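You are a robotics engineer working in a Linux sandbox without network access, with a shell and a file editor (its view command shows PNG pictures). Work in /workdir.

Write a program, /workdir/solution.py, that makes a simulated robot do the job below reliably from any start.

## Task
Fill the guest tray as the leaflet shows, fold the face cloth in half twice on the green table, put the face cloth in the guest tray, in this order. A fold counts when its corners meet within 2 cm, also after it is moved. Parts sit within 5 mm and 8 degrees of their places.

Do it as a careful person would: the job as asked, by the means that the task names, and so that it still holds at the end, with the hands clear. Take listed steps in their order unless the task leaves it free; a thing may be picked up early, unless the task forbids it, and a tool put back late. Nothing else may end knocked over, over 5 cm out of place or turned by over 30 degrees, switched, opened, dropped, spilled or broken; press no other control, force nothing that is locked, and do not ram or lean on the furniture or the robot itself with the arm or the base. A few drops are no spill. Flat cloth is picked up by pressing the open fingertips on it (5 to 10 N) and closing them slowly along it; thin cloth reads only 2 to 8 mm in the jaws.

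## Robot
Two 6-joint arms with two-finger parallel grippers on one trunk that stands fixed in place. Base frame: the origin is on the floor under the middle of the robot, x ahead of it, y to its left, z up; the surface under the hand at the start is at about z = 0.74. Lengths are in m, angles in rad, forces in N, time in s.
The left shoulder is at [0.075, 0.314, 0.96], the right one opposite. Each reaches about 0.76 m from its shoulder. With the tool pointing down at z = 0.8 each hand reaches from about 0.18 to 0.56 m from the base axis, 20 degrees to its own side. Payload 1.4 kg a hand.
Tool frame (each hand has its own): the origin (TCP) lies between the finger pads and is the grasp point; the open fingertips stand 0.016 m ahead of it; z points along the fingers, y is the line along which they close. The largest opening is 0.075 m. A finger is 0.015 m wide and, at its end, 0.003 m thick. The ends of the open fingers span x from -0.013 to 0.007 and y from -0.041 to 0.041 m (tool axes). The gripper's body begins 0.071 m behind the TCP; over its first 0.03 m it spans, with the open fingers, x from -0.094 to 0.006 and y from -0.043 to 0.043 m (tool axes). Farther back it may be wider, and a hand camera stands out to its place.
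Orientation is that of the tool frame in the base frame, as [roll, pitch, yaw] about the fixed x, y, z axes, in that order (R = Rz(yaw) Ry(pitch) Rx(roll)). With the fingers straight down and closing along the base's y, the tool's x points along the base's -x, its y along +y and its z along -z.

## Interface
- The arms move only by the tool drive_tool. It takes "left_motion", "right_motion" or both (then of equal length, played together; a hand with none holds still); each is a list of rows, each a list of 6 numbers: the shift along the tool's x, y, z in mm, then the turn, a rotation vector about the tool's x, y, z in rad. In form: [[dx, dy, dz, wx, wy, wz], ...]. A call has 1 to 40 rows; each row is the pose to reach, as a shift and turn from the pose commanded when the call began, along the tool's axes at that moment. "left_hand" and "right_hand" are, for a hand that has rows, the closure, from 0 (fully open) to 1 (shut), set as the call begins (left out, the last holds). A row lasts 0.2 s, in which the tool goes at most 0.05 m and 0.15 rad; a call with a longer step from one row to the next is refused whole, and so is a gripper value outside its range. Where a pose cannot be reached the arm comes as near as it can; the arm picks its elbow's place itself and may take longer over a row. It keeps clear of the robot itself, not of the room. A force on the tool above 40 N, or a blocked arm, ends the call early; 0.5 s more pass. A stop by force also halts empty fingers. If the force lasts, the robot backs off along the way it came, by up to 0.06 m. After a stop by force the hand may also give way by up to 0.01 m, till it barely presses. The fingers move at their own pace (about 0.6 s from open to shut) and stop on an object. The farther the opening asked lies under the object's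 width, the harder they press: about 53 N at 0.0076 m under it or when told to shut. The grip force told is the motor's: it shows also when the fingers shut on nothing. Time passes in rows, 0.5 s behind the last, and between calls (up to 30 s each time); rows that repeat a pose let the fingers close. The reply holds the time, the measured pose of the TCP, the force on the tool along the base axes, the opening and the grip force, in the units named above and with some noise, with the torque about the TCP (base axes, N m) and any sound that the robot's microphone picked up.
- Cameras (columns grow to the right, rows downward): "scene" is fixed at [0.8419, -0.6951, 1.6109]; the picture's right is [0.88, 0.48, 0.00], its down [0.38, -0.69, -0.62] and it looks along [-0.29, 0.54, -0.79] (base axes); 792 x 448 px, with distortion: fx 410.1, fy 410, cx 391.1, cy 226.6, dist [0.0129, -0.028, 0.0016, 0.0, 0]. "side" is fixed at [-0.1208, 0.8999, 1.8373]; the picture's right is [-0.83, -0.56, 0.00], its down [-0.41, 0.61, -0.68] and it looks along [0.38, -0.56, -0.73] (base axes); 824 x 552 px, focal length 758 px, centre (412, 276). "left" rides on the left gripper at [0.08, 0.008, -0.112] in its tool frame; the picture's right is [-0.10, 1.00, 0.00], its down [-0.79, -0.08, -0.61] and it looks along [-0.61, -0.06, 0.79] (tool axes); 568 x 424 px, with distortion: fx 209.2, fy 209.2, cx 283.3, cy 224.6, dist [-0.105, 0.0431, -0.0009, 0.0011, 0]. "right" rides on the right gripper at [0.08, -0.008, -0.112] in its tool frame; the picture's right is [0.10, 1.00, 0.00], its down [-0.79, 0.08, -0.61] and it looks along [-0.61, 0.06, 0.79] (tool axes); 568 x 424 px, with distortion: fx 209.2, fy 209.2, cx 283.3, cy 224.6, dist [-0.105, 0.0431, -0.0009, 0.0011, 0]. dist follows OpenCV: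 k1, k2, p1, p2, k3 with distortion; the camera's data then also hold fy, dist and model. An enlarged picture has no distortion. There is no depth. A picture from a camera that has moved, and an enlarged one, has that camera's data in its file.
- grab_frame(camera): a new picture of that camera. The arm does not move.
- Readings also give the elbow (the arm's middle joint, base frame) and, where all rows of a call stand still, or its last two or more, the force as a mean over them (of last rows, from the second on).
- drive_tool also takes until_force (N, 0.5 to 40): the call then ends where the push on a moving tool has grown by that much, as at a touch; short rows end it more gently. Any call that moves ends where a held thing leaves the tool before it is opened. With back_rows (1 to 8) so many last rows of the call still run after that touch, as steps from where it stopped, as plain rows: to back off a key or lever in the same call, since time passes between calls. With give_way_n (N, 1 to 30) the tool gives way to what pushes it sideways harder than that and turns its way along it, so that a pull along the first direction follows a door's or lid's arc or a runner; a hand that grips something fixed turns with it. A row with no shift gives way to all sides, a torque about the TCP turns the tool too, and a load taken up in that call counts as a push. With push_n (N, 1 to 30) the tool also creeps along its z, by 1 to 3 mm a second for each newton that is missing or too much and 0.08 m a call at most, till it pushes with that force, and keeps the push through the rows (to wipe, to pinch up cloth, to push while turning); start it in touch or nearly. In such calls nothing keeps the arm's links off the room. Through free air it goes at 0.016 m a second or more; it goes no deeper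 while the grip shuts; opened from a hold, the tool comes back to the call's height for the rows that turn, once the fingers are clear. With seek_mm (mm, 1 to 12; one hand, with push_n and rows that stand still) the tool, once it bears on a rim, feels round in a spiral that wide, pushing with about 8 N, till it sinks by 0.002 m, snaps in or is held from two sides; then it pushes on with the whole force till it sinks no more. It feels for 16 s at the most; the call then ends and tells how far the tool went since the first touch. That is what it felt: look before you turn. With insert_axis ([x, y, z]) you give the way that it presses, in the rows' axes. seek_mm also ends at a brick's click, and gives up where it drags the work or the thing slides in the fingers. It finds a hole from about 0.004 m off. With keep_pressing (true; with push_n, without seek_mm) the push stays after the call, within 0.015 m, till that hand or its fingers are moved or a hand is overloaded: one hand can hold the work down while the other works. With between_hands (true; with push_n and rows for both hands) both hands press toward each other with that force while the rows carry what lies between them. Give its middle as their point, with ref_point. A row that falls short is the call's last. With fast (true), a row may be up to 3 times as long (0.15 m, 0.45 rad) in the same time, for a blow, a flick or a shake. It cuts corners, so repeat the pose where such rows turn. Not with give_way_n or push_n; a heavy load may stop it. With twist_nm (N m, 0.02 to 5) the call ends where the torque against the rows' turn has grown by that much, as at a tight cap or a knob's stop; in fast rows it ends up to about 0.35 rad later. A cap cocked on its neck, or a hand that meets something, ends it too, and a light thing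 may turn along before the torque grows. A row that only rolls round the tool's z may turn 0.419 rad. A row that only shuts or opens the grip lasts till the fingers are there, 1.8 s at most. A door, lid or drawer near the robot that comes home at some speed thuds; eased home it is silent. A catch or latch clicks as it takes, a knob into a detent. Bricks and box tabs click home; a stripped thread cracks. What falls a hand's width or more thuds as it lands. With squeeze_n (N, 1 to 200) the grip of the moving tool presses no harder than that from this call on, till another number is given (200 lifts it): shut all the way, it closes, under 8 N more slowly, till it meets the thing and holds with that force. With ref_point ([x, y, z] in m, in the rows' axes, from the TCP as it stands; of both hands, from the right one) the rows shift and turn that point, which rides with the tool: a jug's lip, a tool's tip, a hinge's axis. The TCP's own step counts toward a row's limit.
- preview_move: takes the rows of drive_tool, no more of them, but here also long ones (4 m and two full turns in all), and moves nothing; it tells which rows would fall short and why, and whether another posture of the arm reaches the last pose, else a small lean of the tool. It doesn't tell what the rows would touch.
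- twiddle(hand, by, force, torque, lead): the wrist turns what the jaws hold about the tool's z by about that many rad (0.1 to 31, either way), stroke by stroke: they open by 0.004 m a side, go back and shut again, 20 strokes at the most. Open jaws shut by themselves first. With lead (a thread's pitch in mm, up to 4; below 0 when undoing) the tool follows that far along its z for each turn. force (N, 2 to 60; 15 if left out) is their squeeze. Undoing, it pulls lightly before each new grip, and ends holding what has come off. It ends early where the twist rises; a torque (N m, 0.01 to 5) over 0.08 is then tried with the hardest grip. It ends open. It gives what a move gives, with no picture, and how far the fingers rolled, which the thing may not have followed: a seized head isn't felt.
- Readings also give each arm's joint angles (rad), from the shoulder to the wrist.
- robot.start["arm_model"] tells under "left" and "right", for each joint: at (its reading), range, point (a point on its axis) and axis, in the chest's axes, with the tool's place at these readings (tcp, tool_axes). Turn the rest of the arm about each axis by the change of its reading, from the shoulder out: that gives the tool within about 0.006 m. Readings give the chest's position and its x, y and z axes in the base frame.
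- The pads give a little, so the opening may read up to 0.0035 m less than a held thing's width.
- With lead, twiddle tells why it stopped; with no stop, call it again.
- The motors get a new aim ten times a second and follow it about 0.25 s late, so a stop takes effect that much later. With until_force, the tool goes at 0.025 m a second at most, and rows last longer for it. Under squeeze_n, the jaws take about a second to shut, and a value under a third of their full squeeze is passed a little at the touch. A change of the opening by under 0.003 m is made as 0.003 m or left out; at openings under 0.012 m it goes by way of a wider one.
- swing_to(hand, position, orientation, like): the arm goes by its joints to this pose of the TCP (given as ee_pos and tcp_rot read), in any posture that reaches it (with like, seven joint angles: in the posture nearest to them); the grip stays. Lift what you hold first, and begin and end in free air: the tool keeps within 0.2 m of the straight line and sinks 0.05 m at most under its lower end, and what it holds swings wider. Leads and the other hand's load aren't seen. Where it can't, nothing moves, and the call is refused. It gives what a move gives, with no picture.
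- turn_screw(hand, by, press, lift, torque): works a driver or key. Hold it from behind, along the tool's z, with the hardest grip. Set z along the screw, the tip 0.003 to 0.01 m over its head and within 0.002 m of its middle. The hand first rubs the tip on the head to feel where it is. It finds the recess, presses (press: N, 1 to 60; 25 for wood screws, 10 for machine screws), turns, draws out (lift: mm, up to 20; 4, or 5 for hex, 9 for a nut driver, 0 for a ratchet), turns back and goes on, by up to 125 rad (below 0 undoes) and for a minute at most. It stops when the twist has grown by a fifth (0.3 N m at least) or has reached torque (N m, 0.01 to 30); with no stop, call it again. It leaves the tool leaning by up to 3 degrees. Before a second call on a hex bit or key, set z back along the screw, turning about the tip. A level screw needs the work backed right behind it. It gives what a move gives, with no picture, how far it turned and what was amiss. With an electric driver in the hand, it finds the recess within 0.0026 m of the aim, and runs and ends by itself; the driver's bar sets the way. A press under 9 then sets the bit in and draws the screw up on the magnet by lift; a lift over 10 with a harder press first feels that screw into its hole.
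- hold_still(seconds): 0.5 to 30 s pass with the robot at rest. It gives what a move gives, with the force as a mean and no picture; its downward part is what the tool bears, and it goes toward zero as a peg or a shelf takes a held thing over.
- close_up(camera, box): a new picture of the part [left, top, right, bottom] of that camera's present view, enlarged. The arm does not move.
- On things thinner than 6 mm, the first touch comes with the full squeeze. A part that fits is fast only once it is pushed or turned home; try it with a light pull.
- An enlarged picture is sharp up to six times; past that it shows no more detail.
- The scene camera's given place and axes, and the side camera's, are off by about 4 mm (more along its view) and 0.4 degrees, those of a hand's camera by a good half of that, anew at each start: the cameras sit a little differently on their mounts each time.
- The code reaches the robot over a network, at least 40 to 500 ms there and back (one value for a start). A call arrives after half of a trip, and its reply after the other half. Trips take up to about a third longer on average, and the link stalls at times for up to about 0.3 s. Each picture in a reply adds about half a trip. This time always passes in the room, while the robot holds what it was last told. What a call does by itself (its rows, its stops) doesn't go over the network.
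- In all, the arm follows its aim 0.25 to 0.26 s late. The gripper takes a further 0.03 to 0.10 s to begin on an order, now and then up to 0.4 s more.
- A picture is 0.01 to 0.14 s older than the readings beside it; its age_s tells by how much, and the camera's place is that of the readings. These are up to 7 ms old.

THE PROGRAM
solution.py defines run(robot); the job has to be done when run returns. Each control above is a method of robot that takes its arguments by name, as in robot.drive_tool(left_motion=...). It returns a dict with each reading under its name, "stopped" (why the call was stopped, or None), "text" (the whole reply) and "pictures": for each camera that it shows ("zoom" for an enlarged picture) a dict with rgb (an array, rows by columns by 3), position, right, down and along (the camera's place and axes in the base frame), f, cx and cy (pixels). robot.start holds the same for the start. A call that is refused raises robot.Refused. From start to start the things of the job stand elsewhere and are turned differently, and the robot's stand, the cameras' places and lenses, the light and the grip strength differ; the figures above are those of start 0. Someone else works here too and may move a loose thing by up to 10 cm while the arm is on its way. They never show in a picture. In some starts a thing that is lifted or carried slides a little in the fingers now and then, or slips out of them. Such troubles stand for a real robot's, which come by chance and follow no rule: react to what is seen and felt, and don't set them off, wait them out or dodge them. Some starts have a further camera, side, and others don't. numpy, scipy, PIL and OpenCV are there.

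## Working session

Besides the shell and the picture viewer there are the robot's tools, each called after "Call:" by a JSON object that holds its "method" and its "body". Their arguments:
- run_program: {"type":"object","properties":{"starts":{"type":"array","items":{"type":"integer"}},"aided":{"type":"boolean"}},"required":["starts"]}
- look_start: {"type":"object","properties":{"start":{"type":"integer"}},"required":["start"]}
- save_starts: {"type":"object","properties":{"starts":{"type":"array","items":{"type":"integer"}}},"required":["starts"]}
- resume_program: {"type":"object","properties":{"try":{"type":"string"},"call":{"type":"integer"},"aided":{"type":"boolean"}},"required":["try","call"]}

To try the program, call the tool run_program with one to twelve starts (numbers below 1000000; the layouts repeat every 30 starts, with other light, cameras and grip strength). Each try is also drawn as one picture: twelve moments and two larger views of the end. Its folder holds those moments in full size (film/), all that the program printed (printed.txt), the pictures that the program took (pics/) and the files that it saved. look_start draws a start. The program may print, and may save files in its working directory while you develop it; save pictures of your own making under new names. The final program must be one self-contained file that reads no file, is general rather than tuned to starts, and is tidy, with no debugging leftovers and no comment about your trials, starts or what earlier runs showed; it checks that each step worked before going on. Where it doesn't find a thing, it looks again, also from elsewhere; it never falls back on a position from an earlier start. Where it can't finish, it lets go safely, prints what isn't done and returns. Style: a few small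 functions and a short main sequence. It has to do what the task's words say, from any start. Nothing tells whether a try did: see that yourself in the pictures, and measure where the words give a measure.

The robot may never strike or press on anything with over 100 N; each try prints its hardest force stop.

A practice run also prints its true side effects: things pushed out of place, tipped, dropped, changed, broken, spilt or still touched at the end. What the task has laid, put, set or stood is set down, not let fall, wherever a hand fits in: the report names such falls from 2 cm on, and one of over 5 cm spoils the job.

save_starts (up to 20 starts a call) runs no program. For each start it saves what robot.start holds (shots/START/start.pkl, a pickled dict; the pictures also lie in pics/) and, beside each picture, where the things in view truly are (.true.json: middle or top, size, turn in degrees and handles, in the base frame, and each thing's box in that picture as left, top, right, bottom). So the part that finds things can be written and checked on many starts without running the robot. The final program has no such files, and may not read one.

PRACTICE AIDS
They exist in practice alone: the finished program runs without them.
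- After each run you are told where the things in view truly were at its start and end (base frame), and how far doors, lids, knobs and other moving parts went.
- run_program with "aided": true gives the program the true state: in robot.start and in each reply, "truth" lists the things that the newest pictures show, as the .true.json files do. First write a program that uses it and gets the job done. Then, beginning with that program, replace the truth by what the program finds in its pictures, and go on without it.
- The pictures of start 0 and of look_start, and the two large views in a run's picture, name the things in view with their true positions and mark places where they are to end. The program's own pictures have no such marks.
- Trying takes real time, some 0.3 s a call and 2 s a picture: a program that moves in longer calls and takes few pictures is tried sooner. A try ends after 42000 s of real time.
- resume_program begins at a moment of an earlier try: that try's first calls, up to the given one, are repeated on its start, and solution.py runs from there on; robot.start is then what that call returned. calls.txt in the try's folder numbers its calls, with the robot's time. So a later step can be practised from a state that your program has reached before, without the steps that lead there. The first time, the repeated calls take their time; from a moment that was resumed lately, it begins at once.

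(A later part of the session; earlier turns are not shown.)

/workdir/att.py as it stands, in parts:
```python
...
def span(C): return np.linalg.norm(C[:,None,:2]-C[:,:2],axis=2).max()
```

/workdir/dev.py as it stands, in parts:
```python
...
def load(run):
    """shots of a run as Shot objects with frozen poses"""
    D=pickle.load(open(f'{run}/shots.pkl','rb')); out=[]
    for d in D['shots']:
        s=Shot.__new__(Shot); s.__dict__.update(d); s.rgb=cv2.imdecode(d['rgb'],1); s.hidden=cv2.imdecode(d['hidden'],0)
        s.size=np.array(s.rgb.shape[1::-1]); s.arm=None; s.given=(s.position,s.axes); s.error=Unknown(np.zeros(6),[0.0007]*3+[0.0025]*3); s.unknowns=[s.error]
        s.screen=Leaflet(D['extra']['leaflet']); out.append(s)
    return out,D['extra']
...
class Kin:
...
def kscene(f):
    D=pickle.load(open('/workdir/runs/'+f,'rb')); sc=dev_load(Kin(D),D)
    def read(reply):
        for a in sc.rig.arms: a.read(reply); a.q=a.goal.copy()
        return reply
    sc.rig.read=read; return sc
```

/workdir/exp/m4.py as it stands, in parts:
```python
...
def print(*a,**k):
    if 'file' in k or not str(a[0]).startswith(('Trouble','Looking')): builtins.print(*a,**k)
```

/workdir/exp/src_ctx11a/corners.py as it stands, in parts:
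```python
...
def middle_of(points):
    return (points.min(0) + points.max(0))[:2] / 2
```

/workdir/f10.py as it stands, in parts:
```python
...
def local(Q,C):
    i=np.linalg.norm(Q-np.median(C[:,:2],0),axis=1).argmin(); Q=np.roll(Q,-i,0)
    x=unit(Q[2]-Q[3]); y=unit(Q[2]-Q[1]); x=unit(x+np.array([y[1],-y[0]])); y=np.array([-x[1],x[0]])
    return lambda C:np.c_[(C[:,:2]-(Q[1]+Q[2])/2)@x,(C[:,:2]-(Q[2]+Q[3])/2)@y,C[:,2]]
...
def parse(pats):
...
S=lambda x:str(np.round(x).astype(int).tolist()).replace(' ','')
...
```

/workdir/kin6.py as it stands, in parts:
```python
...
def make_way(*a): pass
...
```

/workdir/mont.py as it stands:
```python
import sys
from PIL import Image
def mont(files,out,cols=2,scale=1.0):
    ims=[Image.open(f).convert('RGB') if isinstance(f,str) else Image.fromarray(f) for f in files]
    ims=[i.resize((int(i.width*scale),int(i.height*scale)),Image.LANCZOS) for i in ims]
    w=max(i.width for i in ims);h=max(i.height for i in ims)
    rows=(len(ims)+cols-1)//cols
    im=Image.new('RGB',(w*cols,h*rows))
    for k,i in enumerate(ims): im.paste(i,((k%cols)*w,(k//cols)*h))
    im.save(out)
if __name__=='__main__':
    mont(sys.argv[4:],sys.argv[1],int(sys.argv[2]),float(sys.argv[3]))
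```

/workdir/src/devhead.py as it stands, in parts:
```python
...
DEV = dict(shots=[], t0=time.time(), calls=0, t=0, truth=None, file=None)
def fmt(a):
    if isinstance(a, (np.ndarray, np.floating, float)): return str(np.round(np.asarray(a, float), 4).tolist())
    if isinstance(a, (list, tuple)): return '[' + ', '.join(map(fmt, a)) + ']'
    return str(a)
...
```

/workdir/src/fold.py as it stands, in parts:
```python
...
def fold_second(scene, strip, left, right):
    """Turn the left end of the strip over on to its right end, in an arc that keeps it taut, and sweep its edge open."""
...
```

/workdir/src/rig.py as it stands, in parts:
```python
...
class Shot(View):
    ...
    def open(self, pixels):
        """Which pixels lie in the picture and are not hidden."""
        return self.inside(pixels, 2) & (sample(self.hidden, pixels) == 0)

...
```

```bash
cd /workdir && sed -n 1,133p src/parts.py; ls runs/068_start52/pics | grep -E "^(114|116|236|237)" | grep png | tr '\n' ' '; grep -n "seated\|stock" runs/068_start52/log.txt | sed -n '30,60p' | cut -c1-150 | grep -v "stock True \[pot"
```

```text
# ----------------------------------------------------------------- the parts

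def is_grey(c):
    return band(c[..., 0], 0.02, 0.055, 0.22, 0.29) * band(c[..., 1] - 0.17 * c[..., 2], 0.0, 0.06, 0.42, 0.55)


def is_white(c):
    glare = band(c[..., 0], -0.08, -0.04, 0.2, 0.25) * band(c[..., 1], 0.08, 0.13, 0.33, 0.4) * ramp(c[..., 2], 0.18, 0.25)
    return np.maximum(is_grey(c) * ramp(c[..., 2], -1.2, -0.7) * ramp(c[..., 1], 0.38, 0.3), glare)


def is_black(c):
    return is_grey(c) * ramp(c[..., 2], 0.4, -0.2) * ramp(c[..., 1], 0.38, 0.3)


def is_pale(c):
    return band(c[..., 0], 0.01, 0.05, 0.22, 0.3) * band(c[..., 1], -0.28, -0.18, 0.3, 0.38) * ramp(c[..., 2], -1.4, -0.9)


def is_yellow(c):
    return (ramp(c[..., 0] + 0.4 * np.maximum(c[..., 2], 0), 0.03, 0.1) * ramp(c[..., 0], 0.4, 0.32)
            * ramp(c[..., 1] + 1.1 * c[..., 0], 0, -0.06) * ramp(c[..., 1] - 0.17 * np.maximum(c[..., 2], 0), -0.17, -0.27))


def is_orange(c):
    glare = np.clip(c[..., 2] + 0.2, 0, 0.5)
    return band(c[..., 0] + 0.3 * glare, 0.29, 0.37, 0.75, 0.9) * ramp(c[..., 1] + 1.1 * c[..., 0], 0.03, -0.08)


def is_blue(c):
    return ramp(c[..., 0], 0.05, -0.05) * ramp(c[..., 1] - c[..., 0], 0.12, 0.27)


def is_red(c):
    return ramp(c[..., 0], 0.5, 0.65) * ramp(c[..., 1], -0.02, 0.1) * ramp(c[..., 0] - c[..., 1], 0.1, 0.25)


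class Part:
    """A round part. Its outline and its sharp circles are (radius, height) in mm; its origin is its foot."""

    def __init__(self, name, profile, circles, foot, head, border, grip, bite):
        self.name, self.foot, self.head = name, foot, head
        self.border, self.grip, self.bite = border / 1000, grip / 1000, bite / 1000
        self.radius, self.height = np.max(profile, 0) / 1000
        self.corners = np.concatenate([at_level(ring(r), z) for r, z in profile]) / 1000
        self.circles = [along_loop(at_level(ring(r), z) / 1000, 0.002) for r, z in circles]
        self.frame, self.stowed = None, False

    def put(self, origin, axes, spread=(0.01, 0.01, 0.0005, 0.003, 0.003, 1e-4), sunk=0.0):
        self.frame, self.place, self.sunk = (np.array(origin), axes), Unknown(np.zeros(6), spread), sunk

    def pose(self):
        origin, axes = self.frame
        turned = spin(self.place.value[3:]) @ axes
        return origin + self.place.value[:3] + (axes - turned)[:, 2] * self.grip, turned

    world, local = Slab.world, Slab.local

    def stands(self):
        return self.pose()[1][2, 2] > 0.7

    def middle(self):
        return self.world([0, 0, self.height / 2])

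    def paint(self, heights, colours):
        """How well colours suit the part at these heights."""
        return np.where(heights > self.border, self.head(colours), self.foot(colours))

    def outlines(self, eye):
        def fringe(inner, outer):
            return (0.36 + 0.64 * self.paint(points[:, 2:], inner)) * (1 - 0.6 * self.paint(points[:, 2:], outer))

        def crease(inner, outer):
            return np.maximum(self.head(inner) * ramp(inner[..., 2] - outer[..., 2], 0.02, 0.12),
                              self.foot(outer) - self.foot(inner))
        points, tangents = silhouette(np.maximum(self.corners, [-1, -1, self.sunk]), eye, 0.002)
        lines = [(points, tangents, fringe)]
        for p, t in self.circles:
            facing = np.sum(unit(eye - p)[:, :2] * unit(p[:, :2]), 1) > 0.1
            lines.append((p[facing], t[facing] * np.sign(eye[2] - p[0, 2]), crease))
        return lines

    def clearance(self, points):
        p = self.local(points)
        return box_distance(np.stack([np.hypot(p[..., 0], p[..., 1]), p[..., 2]], -1), (-1, 0), (self.radius, self.height))


def make_parts():
    """The parts in the leaflet's order."""
    return [Part("dish", [(26.5, 0), (28, 1.5), (28, 22)], [(28, 22)], is_pale, is_white, 15, 16, 6),
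            Part("soap", [(18.5, 0), (21.5, 3), (21.5, 25), (18.5, 28)], [(21.5, 25)], is_yellow, is_yellow, 14, 19, 6),
            Part("pot", [(18.5, 0), (20, 1.5), (20, 29), (19.5, 41), (18.5, 42)], [(19.5, 30)], is_blue, is_black, 30, 26, 9),
            Part("candle", [(16, 0), (17.5, 1.5), (17.5, 42), (15.5, 44)], [(17.5, 42)], is_orange, is_orange, 22, 28, 10),
            Part("balm", [(7, 0), (8, 1), (8, 65), (7, 66)], [(8, 46)], is_pale, is_red, 46, 36, 14)]


def likeness(part, shots, origins, axis):
    """How much the shots look like the part at each origin: its colours inside its outline, and not around it."""
    probes = np.r_[ring(0.8 * part.radius, 8), ring(1.15 * part.radius + 0.004, 8)[:5]]
    total, weight = 0, 0.3
    for shot in shots:
        sight, clear = (origins - shot.position)[:, None], shot.sees(origins + part.height * axis)
        aside = unit(np.cross(sight, axis))
        beyond = np.cross(aside, axis) * np.sign(sight @ axis)[..., None]
        for paint, height, way, share in ((part.head, 0.95, 1, 0.7), (part.foot, 0.05, -1, 0.3)):
            pixels = shot.project(origins[:, None] + height * part.height * axis
                                  + probes[:, :1] * aside + way * probes[:, 1:] * beyond)
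            values, seen = sample(shot.painted(paint), pixels), shot.open(pixels).all(1) & clear
            total = total + share * seen * (values[:, :8].mean(1) - values[:, 8:].mean(1))
            weight = weight + share * seen
    return total / weight


def fit_part(part, shots, reach):
    """Fit a part to its outline, setting out from all round its pose; gives the best share of it that a shot shows."""
    shots = [shot for shot in shots if shot.sees(part.world(part.corners)).mean() > 0.4]
    shots = sorted(shots, key=lambda shot: -shot.scale(part.middle()))[:3]
    starts = 0.7 * part.place.spread * block_diag([[0, 0], *ring(1, 6)], [[1], [-1]], at_level(ring(1, 6), 0))
    starts = [start for start in starts if not 0 < np.linalg.norm(start * np.repeat([1, part.grip], 3)) < reach / 2]
    best = 0, part.place.value
    for start in starts if shots else []:
        part.place.value = start
        widest = max(reach * shots[0].scale(part.middle()), 3)
        refine(shots, [part], [part.place], np.geomspace(widest, 2.5, 2 + int(np.log2(widest / 2.5))))
        best = max(best, (max(refine([shot], [part], [], (2,)) for shot in shots), part.place.value), key=first)
        if best[0] > 0.82:
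            break
    share, part.place.value = best
    return share


1145_zoom.png 1146_scene.png 1149_left.png 1160_zoom.png 1163_zoom.png 1166_zoom.png 1169_zoom.png 2361_zoom.png 2364_zoom.png 2367_zoom.png 236_scene.png 2370_zoom.png 2373_zoom.png 2375_left.png 723:[c2117 t4586 p752] stock True []
762:[c2148 t4647 p758] seated pot 0.7009 [-0.3768, 1.9825, 1.2346, -1.4699, 0.4339, 0.0] true offset [[1.2, 0.4], foot, 6, tilt, 0]
899:[c2435 t5217 p829] seated soap 0.7736 [1.7015, -0.2587, 1.0396, 4.5524, -2.6456, -0.0] true offset [[2.3, 1.2], foot, 12, tilt, 0]
901:[c2437 t5221 p830] seated pot 0.6667 [-0.6789, 2.2148, 1.469, -4.2768, 8.1733, 0.0] true offset [[1.2, 0.2], foot, 6, tilt, 0]
903:[c2439 t5225 p831] seated candle 0.9612 [0.8173, 0.4015, -0.4653, 5.8923, 0.094, 0.0] true offset [[0.9, -0.0], foot, 6, tilt, 0]
905:[c2442 t5236 p832] seated balm 0.9091 [0.7859, 0.9434, 1.0432, 13.5622, 10.1367, 0.0] true offset [[1.1, -0.4], foot, 6, tilt, 0]
1045:[c2729 t5835 p902] seated soap 0.7453 [2.0617, -0.0181, 0.8396, -1.4366, 0.6778, 0.0] true offset [[2.3, 1.2], foot, 12, tilt, 0]
1047:[c2731 t5838 p903] seated pot 0.6923 [-6.2478, 1.1442, 6.3629, -72.9344, 70.4175, 0.0001] true offset [[1.1, -0.3], foot, 6, tilt, 0]
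1049:[c2733 t5844 p904] seated candle 0.9038 [0.7785, 0.5568, -0.1653, 7.2572, 2.1999, -0.0] true offset [[0.9, -0.0], foot, 6, tilt, 0]
1051:[c2736 t5854 p905] seated balm 0.908 [0.6301, 1.2104, 1.391, 23.8045, 13.2569, 0.0] true offset [[1.1, -0.4], foot, 6, tilt, 0]
1079:[c2767 t5915 p911] seated pot 0.7692 [-1.896, 0.2866, 1.9859, 2.8692, 32.2215, 0.0] true offset [[-0.9, -0.2], foot, 6, tilt, 0]
```

```bash
cd /workdir && cat > pv.py <<'E'
import sys,glob,os,cv2,numpy as np
run,cols,w=sys.argv[1],int(sys.argv[2]),int(sys.argv[3])
F=sorted([f for f in glob.glob(f'/workdir/runs/{run}/pics/*.png') if not os.path.basename(f).startswith('000_')],key=lambda f:int(os.path.basename(f).split('_')[0]))
ims=[]
for p in sys.argv[4:]:
    im=cv2.imread(F[int(p)]); im=cv2.resize(im,(w,int(w*im.shape[0]/im.shape[1])),interpolation=cv2.INTER_AREA); c=np.zeros((int(w*.75),w,3),np.uint8); c[:len(im)]=im[:len(c)]
    cv2.putText(c,p,(4,16),0,.55,(0,0,255),2); ims.append(c)
ims+=[ims[0]*0]*(-len(ims)%cols)
cv2.imwrite('/workdir/v/s.png',np.vstack([np.hstack(ims[i:i+cols]) for i in range(0,len(ims),cols)]))
E
python3 pv.py 068_start52 3 420 61 221 297 303 830 903
```

```text
(no output)
```

View /workdir/v/s.png

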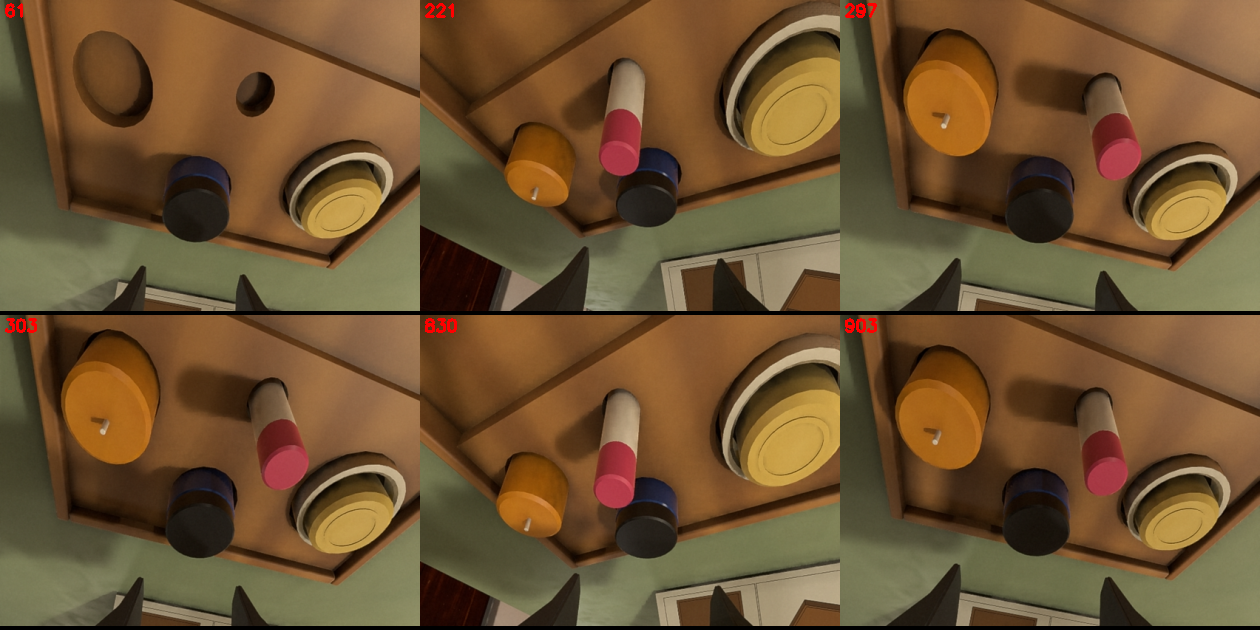

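```bash
cd /workdir && grep -h -B7 "TROUBLE a pose is out" runs/068_start50/log.txt | grep -v ">>" | sed 's/\[\[\[.*//' | cut -c1-150 | grep -v "corner\|nudge"; grep -h -B2 "TROUBLE the cloth is out" runs/068_*/log.txt | cut -c1-190; python3 - <<'E'
from f10 import *
for a in parse('068_*'):
    if 'out of reach' in a.get('end',''): print(a['id'],a['end'],[S(q) for q in a['Q']],[S(q) for q in a.get('lower',[])])
E
```

```text
[c765 t1901 p176] RELAY
[c769 t1913 p178] lower left [0.3731, 0.369]
[c769 t1913 p178] goal left [0.3072, 0.4641] [0.3199, 0.4408] [0.3737, 0.359] [0.3893, 0.3376, 0.74]
[c769 t1913 p178] lower right [0.3911, 0.069]
[c769 t1913 p178] goal right [0.2873, 0.188] [0.3103, 0.2092] [0.3917, 0.059] [0.4117, 0.0831, 0.74]
[c769 t1913 p178] TROUBLE a pose is out of reach 
--
[c869 t2192 p197] RELAY
[c873 t2204 p199] lower left [0.3741, 0.4119]
[c873 t2204 p199] goal left [0.3182, 0.3798] [0.3383, 0.3587] [0.3726, 0.402] [0.3875, 0.3771, 0.74]
[c873 t2204 p199] lower right [0.3291, 0.1139]
[c873 t2204 p199] goal right [0.3403, 0.0907] [0.3582, 0.1135] [0.3276, 0.104] [0.3501, 0.1223, 0.74]
[c873 t2204 p199] TROUBLE a pose is out of reach 
--
[c930 t2363 p210] shut [[10.1, [-5.8336, 0.8417, 1.5476]], [9.4, [0.3606, 1.0127, 1.1077]]]
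[c935 t2374 p212] lower left [0.3841, 0.39]
[c935 t2374 p212] goal left [0.327, 0.3686] [0.3433, 0.3484] [0.3835, 0.38] [0.3983, 0.3587, 0.74]
[c935 t2374 p212] lower right [0.3671, 0.09]
[c935 t2374 p212] goal right [0.3318, 0.0746] [0.3532, 0.0977] [0.3665, 0.08] [0.3896, 0.1015, 0.74]
[c935 t2374 p212] TROUBLE a pose is out of reach 
--
[c1594 t4045 p354] shut [[4.3, [-3.2535, -2.2302, 1.2718]], [3.2, [0.2174, 1.8503, 1.611]]]
[c1598 t4056 p356] lower left [0.3881, 0.391]
[c1598 t4056 p356] goal left [0.3236, 0.3724] [0.3426, 0.3493] [0.3873, 0.381] [0.4035, 0.3559, 0.74]
[c1598 t4056 p356] lower right [0.3631, 0.09]
[c1598 t4056 p356] goal right [0.3332, 0.0776] [0.3543, 0.1017] [0.3623, 0.08] [0.386, 0.1015, 0.74]
[c1598 t4056 p356] TROUBLE a pose is out of reach 
[c464 t938 p111] C1 6 left [[290.3, 286.0, 739.9], [295.0, 274.2, 757.5]]
[c483 t966 p117] C0 6 right [[328.9, -7.8, 753.5]]
[c483 t966 p117] TROUBLE the cloth is out of reach 
--
[c2344 t5529 p554] seen [[[320, 411, 3], [555, 359, 3], [570, 84, 3], [281, 118, 3]], 0.97]
[c2344 t5529 p554] open 0.9293 [0.2951, 0.2865, 0.2893, 0.2983] [0.0074, 0.0037, 0.019, 0.0098]
[c2344 t5529 p554] TROUBLE the cloth is out of reach
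--
[c2355 t5556 p557] seen [[[320, 411, 3], [555, 359, 3], [570, 84, 3], [281, 118, 3]], 0.97]
[c2355 t5556 p557] open 0.9301 [0.2954, 0.287, 0.2891, 0.2975] [0.0063, 0.0039, 0.0187, 0.0095]
[c2355 t5556 p557] TROUBLE the cloth is out of reach
--
[c650 t1349 p161] C1 6 left [[301.7, 276.9, 751.8], [302.6, 288.3, 743.4], [300.4, 287.4, 744.0]]
[c669 t1379 p167] C0 6 right [[329.3, -11.4, 750.5], [322.4, -7.8, 745.9]]
[c669 t1379 p167] TROUBLE the cloth is out of reach 
--
[c1662 t3502 p415] C1 5 left [[272.5, 265.6, 753.7], [285.9, 278.7, 744.8], [285.2, 277.6, 751.8], [273.7, 265.1, 759.7]]
[c1681 t3532 p421] C0 6 right [[298.5, -23.0, 751.1]]
[c1681 t3532 p421] TROUBLE the cloth is out of reach 
068_37 c419 the cloth is out of reach ['[[326,-10],[469,8],[435,302],[291,285]]'] ['[289,294]', '[326,-5]']
068_44 c603 the cloth is out of reach ['[[321,-10],[451,0],[435,298],[302,285]]'] ['[304,293]', '[316,-6]']
068_44 c1620 the cloth is out of reach ['[[296,-26],[441,-14],[417,281],[275,276]]'] ['[288,282]', '[294,-18]']
068_50 c750 a pose is out of reach [] ['[373,369]', '[391,69]']
068_50 c857 a pose is out of reach [] ['[374,412]', '[329,114]']
068_50 c922 a pose is out of reach [] ['[384,390]', '[367,90]']
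068_50 c1586 a pose is out of reach [] ['[388,391]', '[363,90]']
```

```bash
cd /workdir && cat kin5.py; ls runs/068_start44/*.pkl runs/068_start37/*.pkl | head -20
```

```text
exec(open('/workdir/dev.py').read())
import multiprocessing as mp
class Done(Exception): pass
def one(a):
    s,x,ang=a
    sc=true_scene(s); sc.heap=None; rig=sc.rig; out=[f'{x:.2f} {ang:3d}']
    for p in sc.parts: p.put(sc.seat(p)[0],np.eye(3)); p.stowed=True
    def play(paths,gaps=None,squeeze=None):
        for a,p in paths.items(): a.goal=a.q=np.array(p[-1])
    rig.play=play; G=globals(); W=[]
    def lg(*a):
        if a[0]=='flip': raise Done(f'{a[1]:.2f}/{a[2]:.2f}/{a[3]:.2f}'.replace('0.','.'))
    G['log']=lg; G['dev_why']=lambda *a: W.append(fmt(a[:4]).replace('reach ','R').replace('left ','').replace(' ',''))
    for y in (.09,.12,.15,.18,.22,.27):
        Q=[x,y]+np.array([[0,-.146],[.148,-.146],[.148,.146],[0,.146]])@turn(2,np.radians(ang))[:2,:2].T; W.clear()
        try: fold_second(sc,Q,Q[3],Q[0])
        except Done as d: out.append(f'{d} {W[0][:12] if W else "":12s}')
        except Trouble as t: out.append(f'NO      {W[0][:12] if W else "":12s}')
    return ' '.join(map(str,out))
with mp.Pool(2) as p: print('\n'.join(p.map(one,[(1,x,a) for x in (.27,.29,.31,.34) for a in (-2,3,8)])))
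runs/068_start37/packet1233.pkl
runs/068_start37/packet1558.pkl
runs/068_start37/packet1884.pkl
runs/068_start37/packet2201.pkl
runs/068_start37/packet2556.pkl
runs/068_start37/packet751.pkl
runs/068_start37/packet990.pkl
runs/068_start37/shots.pkl
runs/068_start44/packet1452.pkl
runs/068_start44/packet2146.pkl
runs/068_start44/packet2498.pkl
runs/068_start44/packet365.pkl
runs/068_start44/packet837.pkl
runs/068_start44/shots.pkl
```

```bash
cd /workdir && cat > kin7.py <<'E'
exec(open('/workdir/dev.py').read())
import f10
class Done(Exception): pass
def lg(*a):
    if a[0]=='flip': raise Done(fmt(a[1:]))
log=lg
for a in f10.parse('068_*'):
    if 'C0' in a and len(a['C0']):
        sc=kscene(sorted(glob.glob(a['run']+'/packet*.pkl'))[0].split('runs/')[1]); make_way(sc); DEV['why']=''
        try: fold_second(sc,a['Q'][0]/1000,middle_of(a['C1'])/1000,middle_of(a['C0'])/1000)
        except (Done,Trouble) as d:
            if 'reach' in a.get('end','') or isinstance(d,Trouble): print(a['id'],a.get('end'),d,DEV['why'])
E
python3 kin7.py
```

```text
068_37 c419 the cloth is out of reach [0.0, 0.04, 0.0] 
068_44 c603 the cloth is out of reach [0.0, 0.04, 0.0] 
068_44 c1620 the cloth is out of reach [0.0, 0.04, 0.0] 
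```

```bash
cd /workdir && grep -h -B3 -A3 "RELAY" runs/068_*/log.txt | grep "corner\|RELAY\|lower " | sed 's/, 0\.[0-9]*\]$//; s/, /,/g' | cut -c1-170 | sed -n 1,75p
```

```text
[c2294 t5161 p595] corner [0.2949,0.325] [0.3459,0.331] 0.6809 [[[349,328,3],[341,298,58],[340,53,67],[345,34,3]]
[c2294 t5161 p595] RELAY
[c2297 t5171 p596] corner [0.2949,0.325] [0.3249,0.328] 0.9785 [[[327,325,3],[342,300,59],[339,52,65],[329,31,3]]
[c2298 t5171 p597] corner [0.2949,0.025] [0.3239,0.033] 0.9299 [[[327,325,3],[342,300,59],[339,52,65],[329,31,3]]
[c2298 t5171 p597] lower left [0.3249
[c1378 t2673 p352] corner [0.2944,0.325] [0.3344,0.305] 0.5902 [[[340,44,54],[342,294,57],[358,332,3],[360,40,11]]
[c1378 t2673 p352] RELAY
[c1381 t2682 p353] corner [0.2944,0.325] [0.3384,0.342] 0.9536 [[[341,48,54],[345,295,57],[343,336,3],[335,44,11]]
[c1382 t2682 p354] corner [0.2944,0.025] [0.3294,0.043] 0.6898 [[[341,48,54],[345,295,57],[343,336,3],[335,44,11]]
[c1382 t2682 p354] RELAY
[c1385 t2692 p355] corner [0.2944,0.325] [0.3374,0.34] 0.9614 [[[344,48,53],[345,294,57],[342,333,3],[342,41,11]]
[c1386 t2692 p356] corner [0.2944,0.025] [0.3364,0.04] 0.6935 [[[344,48,53],[345,294,57],[342,333,3],[342,41,11]]
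[c1386 t2692 p356] RELAY
[c1386 t2692 p356] TROUBLE the lower half of the cloth does not lie flat 
[c1118 t2587 p271] corner [0.28,0.3834] [0.302,0.4234] 0.9182 [[[299,421,3],[316,347,54],[323,116,60],[262,129,3]]
[c1119 t2587 p272] corner [0.28,0.0834] [0.264,0.1264] 0.6795 [[[299,421,3],[316,347,54],[323,116,60],[262,129,3]]
[c1119 t2587 p272] RELAY
[c1122 t2598 p273] corner [0.28,0.3834] [0.301,0.4254] 0.9091 [[[297,423,3],[317,348,53],[325,115,59],[258,131,3]]
[c1123 t2598 p274] corner [0.28,0.0834] [0.26,0.1274] 0.6247 [[[297,423,3],[317,348,53],[325,115,59],[258,131,3]]
[c1123 t2598 p274] RELAY
[c1126 t2608 p275] corner [0.28,0.3834] [0.3,0.4224] 0.9161 [[[297,420,3],[319,348,54],[324,116,62],[260,129,3]]
[c1127 t2608 p276] corner [0.28,0.0834] [0.262,0.1264] 0.6989 [[[297,420,3],[319,348,54],[324,116,62],[260,129,3]]
[c1127 t2608 p276] RELAY
[c1127 t2608 p276] TROUBLE the lower half of the cloth does not lie flat 
[c1040 t2192 p258] corner [0.28,0.2998] [0.329,0.3088] 0.7303 [[[330,305,6],[326,273,59],[321,28,65],[328,11,4]]
[c1040 t2192 p258] RELAY
[c1043 t2202 p259] corner [0.28,0.2998] [0.332,0.3128] 0.7328 [[[335,309,3],[327,273,61],[321,30,72],[326,15,3]]
[c1043 t2202 p259] RELAY
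[c1046 t2213 p260] corner [0.28,0.2998] [0.321,0.3118] 0.907 [[[322,307,4],[326,273,61],[322,27,69],[322,14,3]]
[c1047 t2213 p261] corner [0.28,-0.0002] [0.318,0.0128] 0.7089 [[[322,307,4],[326,273,61],[322,27,69],[322,14,3]]
[c1047 t2213 p261] RELAY
[c1047 t2213 p261] TROUBLE the lower half of the cloth does not lie flat 
[c1162 t2483 p282] corner [0.28,0.2998] [0.316,0.2828] 0.621 [[[324,267,69],[324,28,51],[346,-11,3],[329,286,3]]
[c1162 t2483 p282] RELAY
[c1165 t2493 p283] corner [0.28,0.2998] [0.305,0.2918] 0.9959 [[[324,267,69],[324,31,52],[314,-8,3],[305,288,3]]
[c1166 t2493 p284] corner [0.28,-0.0002] [0.311,-0.0072] 0.9939 [[[324,267,69],[324,31,52],[314,-8,3],[305,288,3]]
[c1166 t2493 p284] lower left [0.305
[c2395 t5145 p577] corner [0.28,0.2998] [0.333,0.3178] 0.7857 [[[325,33,58],[324,18,12],[334,315,3],[325,268,59]]
[c2396 t5145 p578] corner [0.28,-0.0002] [0.319,0.0158] 0.7158 [[[325,33,58],[324,18,12],[334,315,3],[325,268,59]]
[c2396 t5145 p578] RELAY
[c2399 t5155 p579] corner [0.28,0.2998] [0.308,0.3218] 0.9502 [[[325,33,59],[287,25,12],[310,320,3],[325,267,58]]
[c2400 t5155 p580] corner [0.28,-0.0002] [0.281,0.0228] 0.8762 [[[325,33,59],[287,25,12],[310,320,3],[325,267,58]]
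[c2400 t5155 p580] lower left [0.308
[c762 t1890 p175] corner [0.3381,0.378] [0.3731,0.343] 0.6322 [[[396,71,6],[403,368,3],[383,347,48],[377,96,37]]
[c762 t1890 p175] RELAY
[c765 t1901 p176] corner [0.3381,0.378] [0.3731,0.34] 0.6118 [[[404,67,5],[397,362,3],[384,345,48],[382,97,34]]
[c765 t1901 p176] RELAY
[c768 t1913 p177] corner [0.3381,0.378] [0.3731,0.369] 0.7675 [[[401,66,6],[380,362,3],[381,345,48],[380,97,32]]
[c769 t1913 p178] corner [0.3381,0.078] [0.3911,0.069] 0.9248 [[[401,66,6],[380,362,3],[381,345,48],[380,97,32]]
[c769 t1913 p178] lower left [0.3731
[c868 t2192 p196] corner [0.3381,0.3779] [0.3751,0.4099] 0.9215 [[[385,406,3],[392,341,57],[395,102,69],[342,112,6]]
[c869 t2192 p197] corner [0.3381,0.0779] [0.3321,0.1119] 0.7401 [[[385,406,3],[392,341,57],[395,102,69],[342,112,6]]
[c869 t2192 p197] RELAY
[c872 t2204 p198] corner [0.3381,0.3779] [0.3741,0.4119] 0.9043 [[[385,408,3],[393,342,60],[396,104,73],[340,114,6]]
[c873 t2204 p199] corner [0.3381,0.0779] [0.3291,0.1139] 0.7674 [[[385,408,3],[393,342,60],[396,104,73],[340,114,6]]
[c873 t2204 p199] lower left [0.3741
[c1988 t5017 p451] corner [0.3381,0.3778] [0.3711,0.4098] 0.9157 [[[383,404,3],[343,112,12],[393,100,58],[395,350,55]]
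[c1989 t5017 p452] corner [0.3381,0.0778] [0.3301,0.1118] 0.6257 [[[383,404,3],[343,112,12],[393,100,58],[395,350,55]]
[c1989 t5017 p452] RELAY
[c1992 t5029 p453] corner [0.3381,0.3778] [0.3691,0.4118] 0.9085 [[[381,407,3],[340,115,12],[392,102,60],[394,352,57]]
[c1993 t5029 p454] corner [0.3381,0.0778] [0.3271,0.1148] 0.6128 [[[381,407,3],[340,115,12],[392,102,60],[394,352,57]]
[c1993 t5029 p454] RELAY
[c1996 t5041 p455] corner [0.3381,0.3778] [0.3731,0.4118] 0.887 [[[384,408,3],[340,117,12],[389,100,58],[396,352,57]]
[c1997 t5041 p456] corner [0.3381,0.0778] [0.3681,0.1018] 0.6229 [[[384,408,3],[340,117,12],[389,100,58],[396,352,57]]
[c1997 t5041 p456] RELAY
[c1997 t5041 p456] TROUBLE the lower half of the cloth does not lie flat 
[c681 t1456 p168] corner [0.2964,0.325] [0.3394,0.337] 0.9448 [[[338,57,72],[353,36,5],[340,333,6],[342,294,64]]
[c682 t1456 p169] corner [0.2964,0.025] [0.3464,0.039] 0.6121 [[[338,57,72],[353,36,5],[340,333,6],[342,294,64]]
[c682 t1456 p169] RELAY
[c685 t1466 p170] corner [0.2964,0.325] [0.3334,0.341] 0.9587 [[[338,58,73],[322,42,5],[335,339,6],[344,293,66]]
[c686 t1466 p171] corner [0.2964,0.025] [0.3204,0.044] 0.94 [[[338,58,73],[322,42,5],[335,339,6],[344,293,66]]
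[c686 t1466 p171] lower left [0.3334
[c1765 t4134 p418] corner [0.28,0.3536] [0.313,0.3826] 0.919 [[[321,86,60],[282,95,15],[313,382,7],[326,331,54]]
[c1766 t4134 p419] corner [0.28,0.0536] [0.278,0.0876] 0.637 [[[321,86,60],[282,95,15],[313,382,7],[326,331,54]]
[c1766 t4134 p419] RELAY
```

```bash
cd /workdir && cat > f11.py <<'E'
from f10 import *
def who(D,C):
    if not len(D): return ''
    best=min((sum(min(np.linalg.norm((C-(d-o))*[1,1,.7],axis=1).min(),6) for d in D)+.15*np.linalg.norm(o-off),tuple(o)) for o in (D[:,None]-C).reshape(-1,3)); o=np.array(best[1])
    return ''.join(str(k+1) if e[k]<5 else '?' for d in D for e in [np.linalg.norm((C-(d-o))*[1,1,.7],axis=1)] for k in [e.argmin()])
off=np.zeros(3)
for a in parse(sys.argv[1]):
    if 'C1' not in a: continue
    F=a['F1']; s=f"{a['id'][4:]:9s} S {span(F[2:]):2.0f}/{span(a['C1']) if len(a['C1']) else -1:2.0f} {span(F[:2]):2.0f}/{span(a['C0']) if len(a.get('C0',[])) else -1:2.0f}"
    if 'C2' in a and len(a['C2']):
        P=np.r_[a['C0']+[*a['slide'],0],a['C2']]
        s+=f" P {span(a['FOLD2']):2.0f}/{span(a['C2']):2.0f}/{span(P):2.0f} {who(a['C2'],a['FOLD2']):5s}"
    if 'C3' in a and len(a['C3']):
        f=local(a['Q'][2],a['LAID']); s+=f" B {span(a['LAID']):2.0f}/{span(a['C3']):2.0f} {who(a['C3'],a['LAID']):4s} g{a['scoop'][-1]:.0f} z{a['C3'][-1,2]:.0f} {S(f(a['LAID']))}"
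    print(s)
E
python3 f11.py '068_*'
```

```text
35 c329   S 16/15  4/ 0 P 26/30/30 24?3 
35 c533   S 15/16 12/13 P 15/15/15 431   B 14/11 341  g14 z14 [[-149,-147,12],[-143,-138,14],[-148,-151,17],[-148,-140,25]]
35 c855   S 12/11  3/ 1 P  6/ 8/ 8 432?  B 16/18 243  g15 z32 [[-143,-145,9],[-139,-155,20],[-152,-146,32],[-142,-142,33]]
35 c1233  S 18/17  7/ 0 P 15/11/11 43    B 19/19 1234?? g14 z20 [[-139,-159,10],[-146,-147,14],[-140,-152,15],[-146,-141,27]]
35 c1473  S 15/14  6/ 7 P 17/15/18 34    B 11/ 9 43   g15 z24 [[-141,-149,9],[-139,-154,14],[-142,-160,17],[-145,-151,25]]
35 c1759  S 15/15  3/ 3 P 16/16/16 344   B 17/15 34   g14 z24 [[-142,-159,9],[-144,-163,16],[-146,-162,22],[-143,-145,27]]
35 c2074  S 16/17 15/ 0 P 29/30/30 342  
35 c2281  S 31/34  5/-1
37 c275   S 25/26  3/-1
37 c419   S 13/13  1/ 0
37 c640   S 16/17  8/ 0 P 18/11/11 342?  B 16/11 34   g15 z31 [[-132,-144,9],[-139,-149,11],[-133,-160,16],[-131,-150,28]]
37 c886   S 17/17  2/ 3 P 14/16/16 3442  B 13/13 243  g14 z27 [[-145,-148,9],[-147,-155,12],[-144,-158,23],[-141,-145,36]]
37 c1123  S 16/17  6/ 2 P 25/19/21 43234 B 21/20 34   g15 z32 [[-135,-149,9],[-141,-147,13],[-156,-145,24],[-136,-148,29]]
37 c1454  S 16/15  8/ 8 P 14/13/13 431   B 15/13 34   g15 z26 [[-142,-147,9],[-132,-157,13],[-135,-157,18],[-141,-145,26]]
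37 c1779  S 13/14  3/ 3 P 17/17/17 43242 B 16/16 43   g15 z24 [[-143,-153,9],[-143,-150,19],[-142,-153,26],[-143,-138,33]]
37 c2093  S 15/18 11/13 P 14/16/16 43124 B 15/14 341  g15 z11 [[-149,-147,9],[-138,-157,11],[-142,-158,17],[-137,-148,33]]
37 c2446  S 19/22 20/21 P 20/20/22 4341  B 16/18 1434 g15 z43 [[-142,-151,9],[-129,-143,19],[-133,-148,24],[-145,-138,43]]
41 c311   S 15/15  9/10 P 10/12/12 43414 B 14/15 434  g14 z23 [[-146,-145,11],[-135,-151,15],[-143,-152,26],[-142,-139,26]]
41 c653   S 17/18  2/ 0 P 16/17/17 3244  B 19/20 3412?4 g16 z33 [[-151,-142,9],[-144,-147,14],[-138,-149,23],[-133,-136,33]]
41 c986   S 35/36 10/-1
41 c1257  S 17/17 10/11 P 10/10/13 431   B 14/ 8 413  g14 z19 [[-153,-139,13],[-139,-140,15],[-147,-141,19],[-146,-141,26]]
41 c1513  S 18/19  4/ 6
41 c1753  S 16/14  8/ 1 P 19/43/43 243??
41 c2035  S 16/15  6/ 0 P 15/16/16 3243  B 11/11 4323 g16 z24 [[-149,-146,9],[-148,-152,15],[-143,-153,25],[-139,-146,33]]
41 c2501  S 16/15  5/ 0 P 11/12/12 43?4  B  7/ 9 443  g14 z27 [[-137,-139,9],[-139,-143,16],[-139,-146,25],[-136,-139,44]]
44 c258   S 13/15  4/ 5 P 14/14/14 43112 B 10/10 34   g15 z30 [[-142,-143,13],[-135,-151,14],[-139,-151,19],[-137,-143,27]]
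44 c603   S 11/11  7/ 8
44 c731   S 15/15  2/ 3 P 14/13/13 3422  B 14/14 314  g14 z25 [[-144,-144,9],[-141,-148,13],[-137,-155,18],[-141,-142,28]]
44 c1150  S 11/12 15/ 0 P 23/26/26 43412
44 c1342  S 19/18  3/ 4 P 15/10/14 342   B 17/16 13   g14 z20 [[-138,-146,9],[-123,-153,13],[-122,-154,19],[-122,-151,26]]
44 c1620  S 18/19  6/ 0
44 c1780  S 27/29 12/-1
44 c2039  S 15/14  7/ 9 P 13/15/15 43114 B  9/11 43   g13 z20 [[-136,-144,9],[-138,-137,16],[-138,-146,17],[-135,-137,33]]
44 c2383  S 17/16  8/ 0 P 11/13/13 434   B 16/15 34   g15 z30 [[-144,-141,9],[-139,-151,15],[-152,-147,28],[-136,-148,30]]
46 c260   S 13/11  9/ 9 P 17/19/19 341   B 11/11 1324 g15 z29 [[-143,-142,10],[-145,-132,15],[-141,-139,17],[-142,-131,26]]
46 c623   S 21/23  6/ 2 P 36/36/36 23424
46 c850   S 11/11  5/ 0 P 17/17/17 432?3 B 17/18 234  g14 z32 [[-132,-143,9],[-145,-150,13],[-146,-149,23],[-139,-134,30]]
46 c1113  S 16/18 18/ 0 P 38/20/20 433   B 35/23 43   g14 z22 [[-136,-137,9],[-112,-145,9],[-134,-131,23],[-147,-148,9]]
46 c1377  S 14/17  5/ 6 P 20/20/20 4314  B 17/19 3244 g11 z27 [[-136,-140,9],[-140,-141,13],[-141,-150,18],[-147,-135,27]]
46 c1616  S 29/30 12/-1
46 c1707  S 21/21  6/ 5 P 14/15/15 34241 B 19/19 243  g15 z24 [[-146,-138,9],[-144,-147,17],[-145,-141,22],[-135,-131,30]]
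46 c1988  S 13/12  2/ 3 P 18/19/19 31    B 19/21 243  g14 z22 [[-144,-143,9],[-144,-149,14],[-138,-150,20],[-147,-133,23]]
46 c2266  S 16/16 12/11 P 52/26/26 4121?
50 c265   S 13/12 11/11 P 16/16/16 314   B 21/22 1423 g15 z23 [[-138,-149,11],[-128,-157,14],[-131,-153,20],[-132,-137,28]]
50 c1073  S 12/12  8/ 6 P 19/21/21 3423  B 17/18 13421 g14 z16 [[-137,-152,9],[-130,-156,16],[-134,-154,24],[-136,-139,26]]
50 c1667  S 21/23 11/ 0 P 27/20/20 43    B 32/51 443? g15 z20 [[-135,-141,9],[-122,-144,9],[-133,-135,29],[-154,-146,22]]
52 c350   S 14/14  9/ 9 P 16/16/16 4321? B 10/14 4134 g14 z31 [[-150,-144,11],[-142,-147,15],[-144,-149,19],[-142,-140,31]]
52 c669   S 17/17  9/ 3 P 62/19/19 224   B 73/ 3 22   g14 z20 [[-83,-127,9],[-119,-180,19],[-94,-112,19],[-122,-146,14]]
52 c966   S 14/14  8/ 9 P 20/15/19 243   B 16/17 4231 g15 z7 [[-154,-144,10],[-147,-148,17],[-139,-151,20],[-147,-139,24]]
52 c2249  S 16/17  4/ 2 P 20/17/17 4324  B 20/17 344  g12 z32 [[-146,-137,9],[-146,-145,14],[-144,-157,15],[-133,-146,33]]
52 c2549  S 19/19  2/ 1 P 17/15/15 431   B 16/17 23341 g15 z11 [[-150,-143,9],[-145,-153,13],[-143,-151,26],[-133,-142,31]]
52 c2866  S 23/23  2/ 0 P 23/24/24 344  
58 c243   S 11/11 22/17 P 30/28/29 3414 
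58 c447   S 14/17 12/13 P 13/15/15 3441  B 15/16 13?  g15 z23 [[-149,-149,10],[-140,-158,13],[-143,-163,18],[-138,-151,28]]
58 c988   S 16/16 15/14 P 14/14/15 413   B 10/11 314  g14 z29 [[-144,-134,9],[-139,-138,14],[-139,-142,18],[-139,-140,28]]
58 c1272  S 28/30 27/-1
58 c1563  S 14/15 21/ 1 P 26/25/25 32423
58 c1988  S 23/23  4/ 2 P 25/25/25 432? 
58 c2211  S 12/13  6/ 7 P 13/13/13 341   B 17/19 341? g14 z23 [[-146,-135,10],[-142,-141,12],[-138,-150,14],[-137,-142,28]]
```

```bash
cd /workdir && cat > f12.py <<'E'
from f10 import *
import pickle,cv2
ims=[]; cache={}
for a in parse(sys.argv[1]):
    for want in sys.argv[2:]:
        k,tag=want.split(':')
        if a['id'][4:].replace(' ','')==k:
            T=a[{'C2':'FOLD2','C3':'LAID','C1':'F1','C0':'F1'}[tag]]; print(want,'true',S(T),'seen',S(a[tag]),'pred',S(a['C0']+[*a['slide'],0]) if tag=='C2' else '', 'F1',S(a['F1'][:2]),S(a.get('slide',0)))
            if a['run'] not in cache: cache={a['run']:pickle.load(open(a['run']+'/shots.pkl','rb'))['shots']}
            sh=cache[a['run']]; c=a[tag+'c']; own=[s for s in sh if s['note']==tag and c-25<s['call']<=c]; z=[s for s in sh if s['note'] in('FOLD1','FOLD2','LAID') and s['call']<=c][-1]
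            for s in [z]+own[::2][:3]+own[:3-len(own[::2][:3])]:
                im=cv2.imdecode(s['rgb'],1)[:,:,::-1]; h,w=im.shape[:2]; ims.append(cv2.resize(im[:,(w-h)//2:(w+h)//2],(300,300),interpolation=cv2.INTER_AREA))
cv2.imwrite('v/s.png',np.vstack([np.hstack(ims[i:i+4]) for i in range(0,len(ims),4)]))
E
python3 f12.py '068_*' 52c669:C2 46c1113:C2 50c1667:C2 37c1123:C2
```

```text
37c1123:C2 true [[320,37,3],[312,30,7],[295,33,16],[314,33,27]] seen [[311,36,30],[292,37,14],[310,30,16],[293,37,20],[310,36,26]] pred [[313,37,24],[312,35,19]] F1 [[322,30,3],[317,27,23]] [-2,5]
46c1113:C2 true [[301,33,3],[323,37,3],[304,37,18],[287,26,7]] seen [[278,24,9],[294,32,14],[295,35,20]] pred [[296,30,4]] F1 [[307,29,3],[325,32,3]] [-2,4]
50c1667:C2 true [[356,85,3],[366,89,3],[358,91,20],[340,83,8]] seen [[330,86,9],[349,93,23]] pred [[348,84,7]] F1 [[358,76,5],[368,80,3]] [-1,5]
52c669:C2 true [[328,46,3],[317,44,21],[362,86,13],[327,59,16]] seen [[318,46,23],[317,44,21],[327,60,20]] pred [[320,45,25],[319,43,22]] F1 [[330,43,3],[321,41,22]] [-2,2]
```

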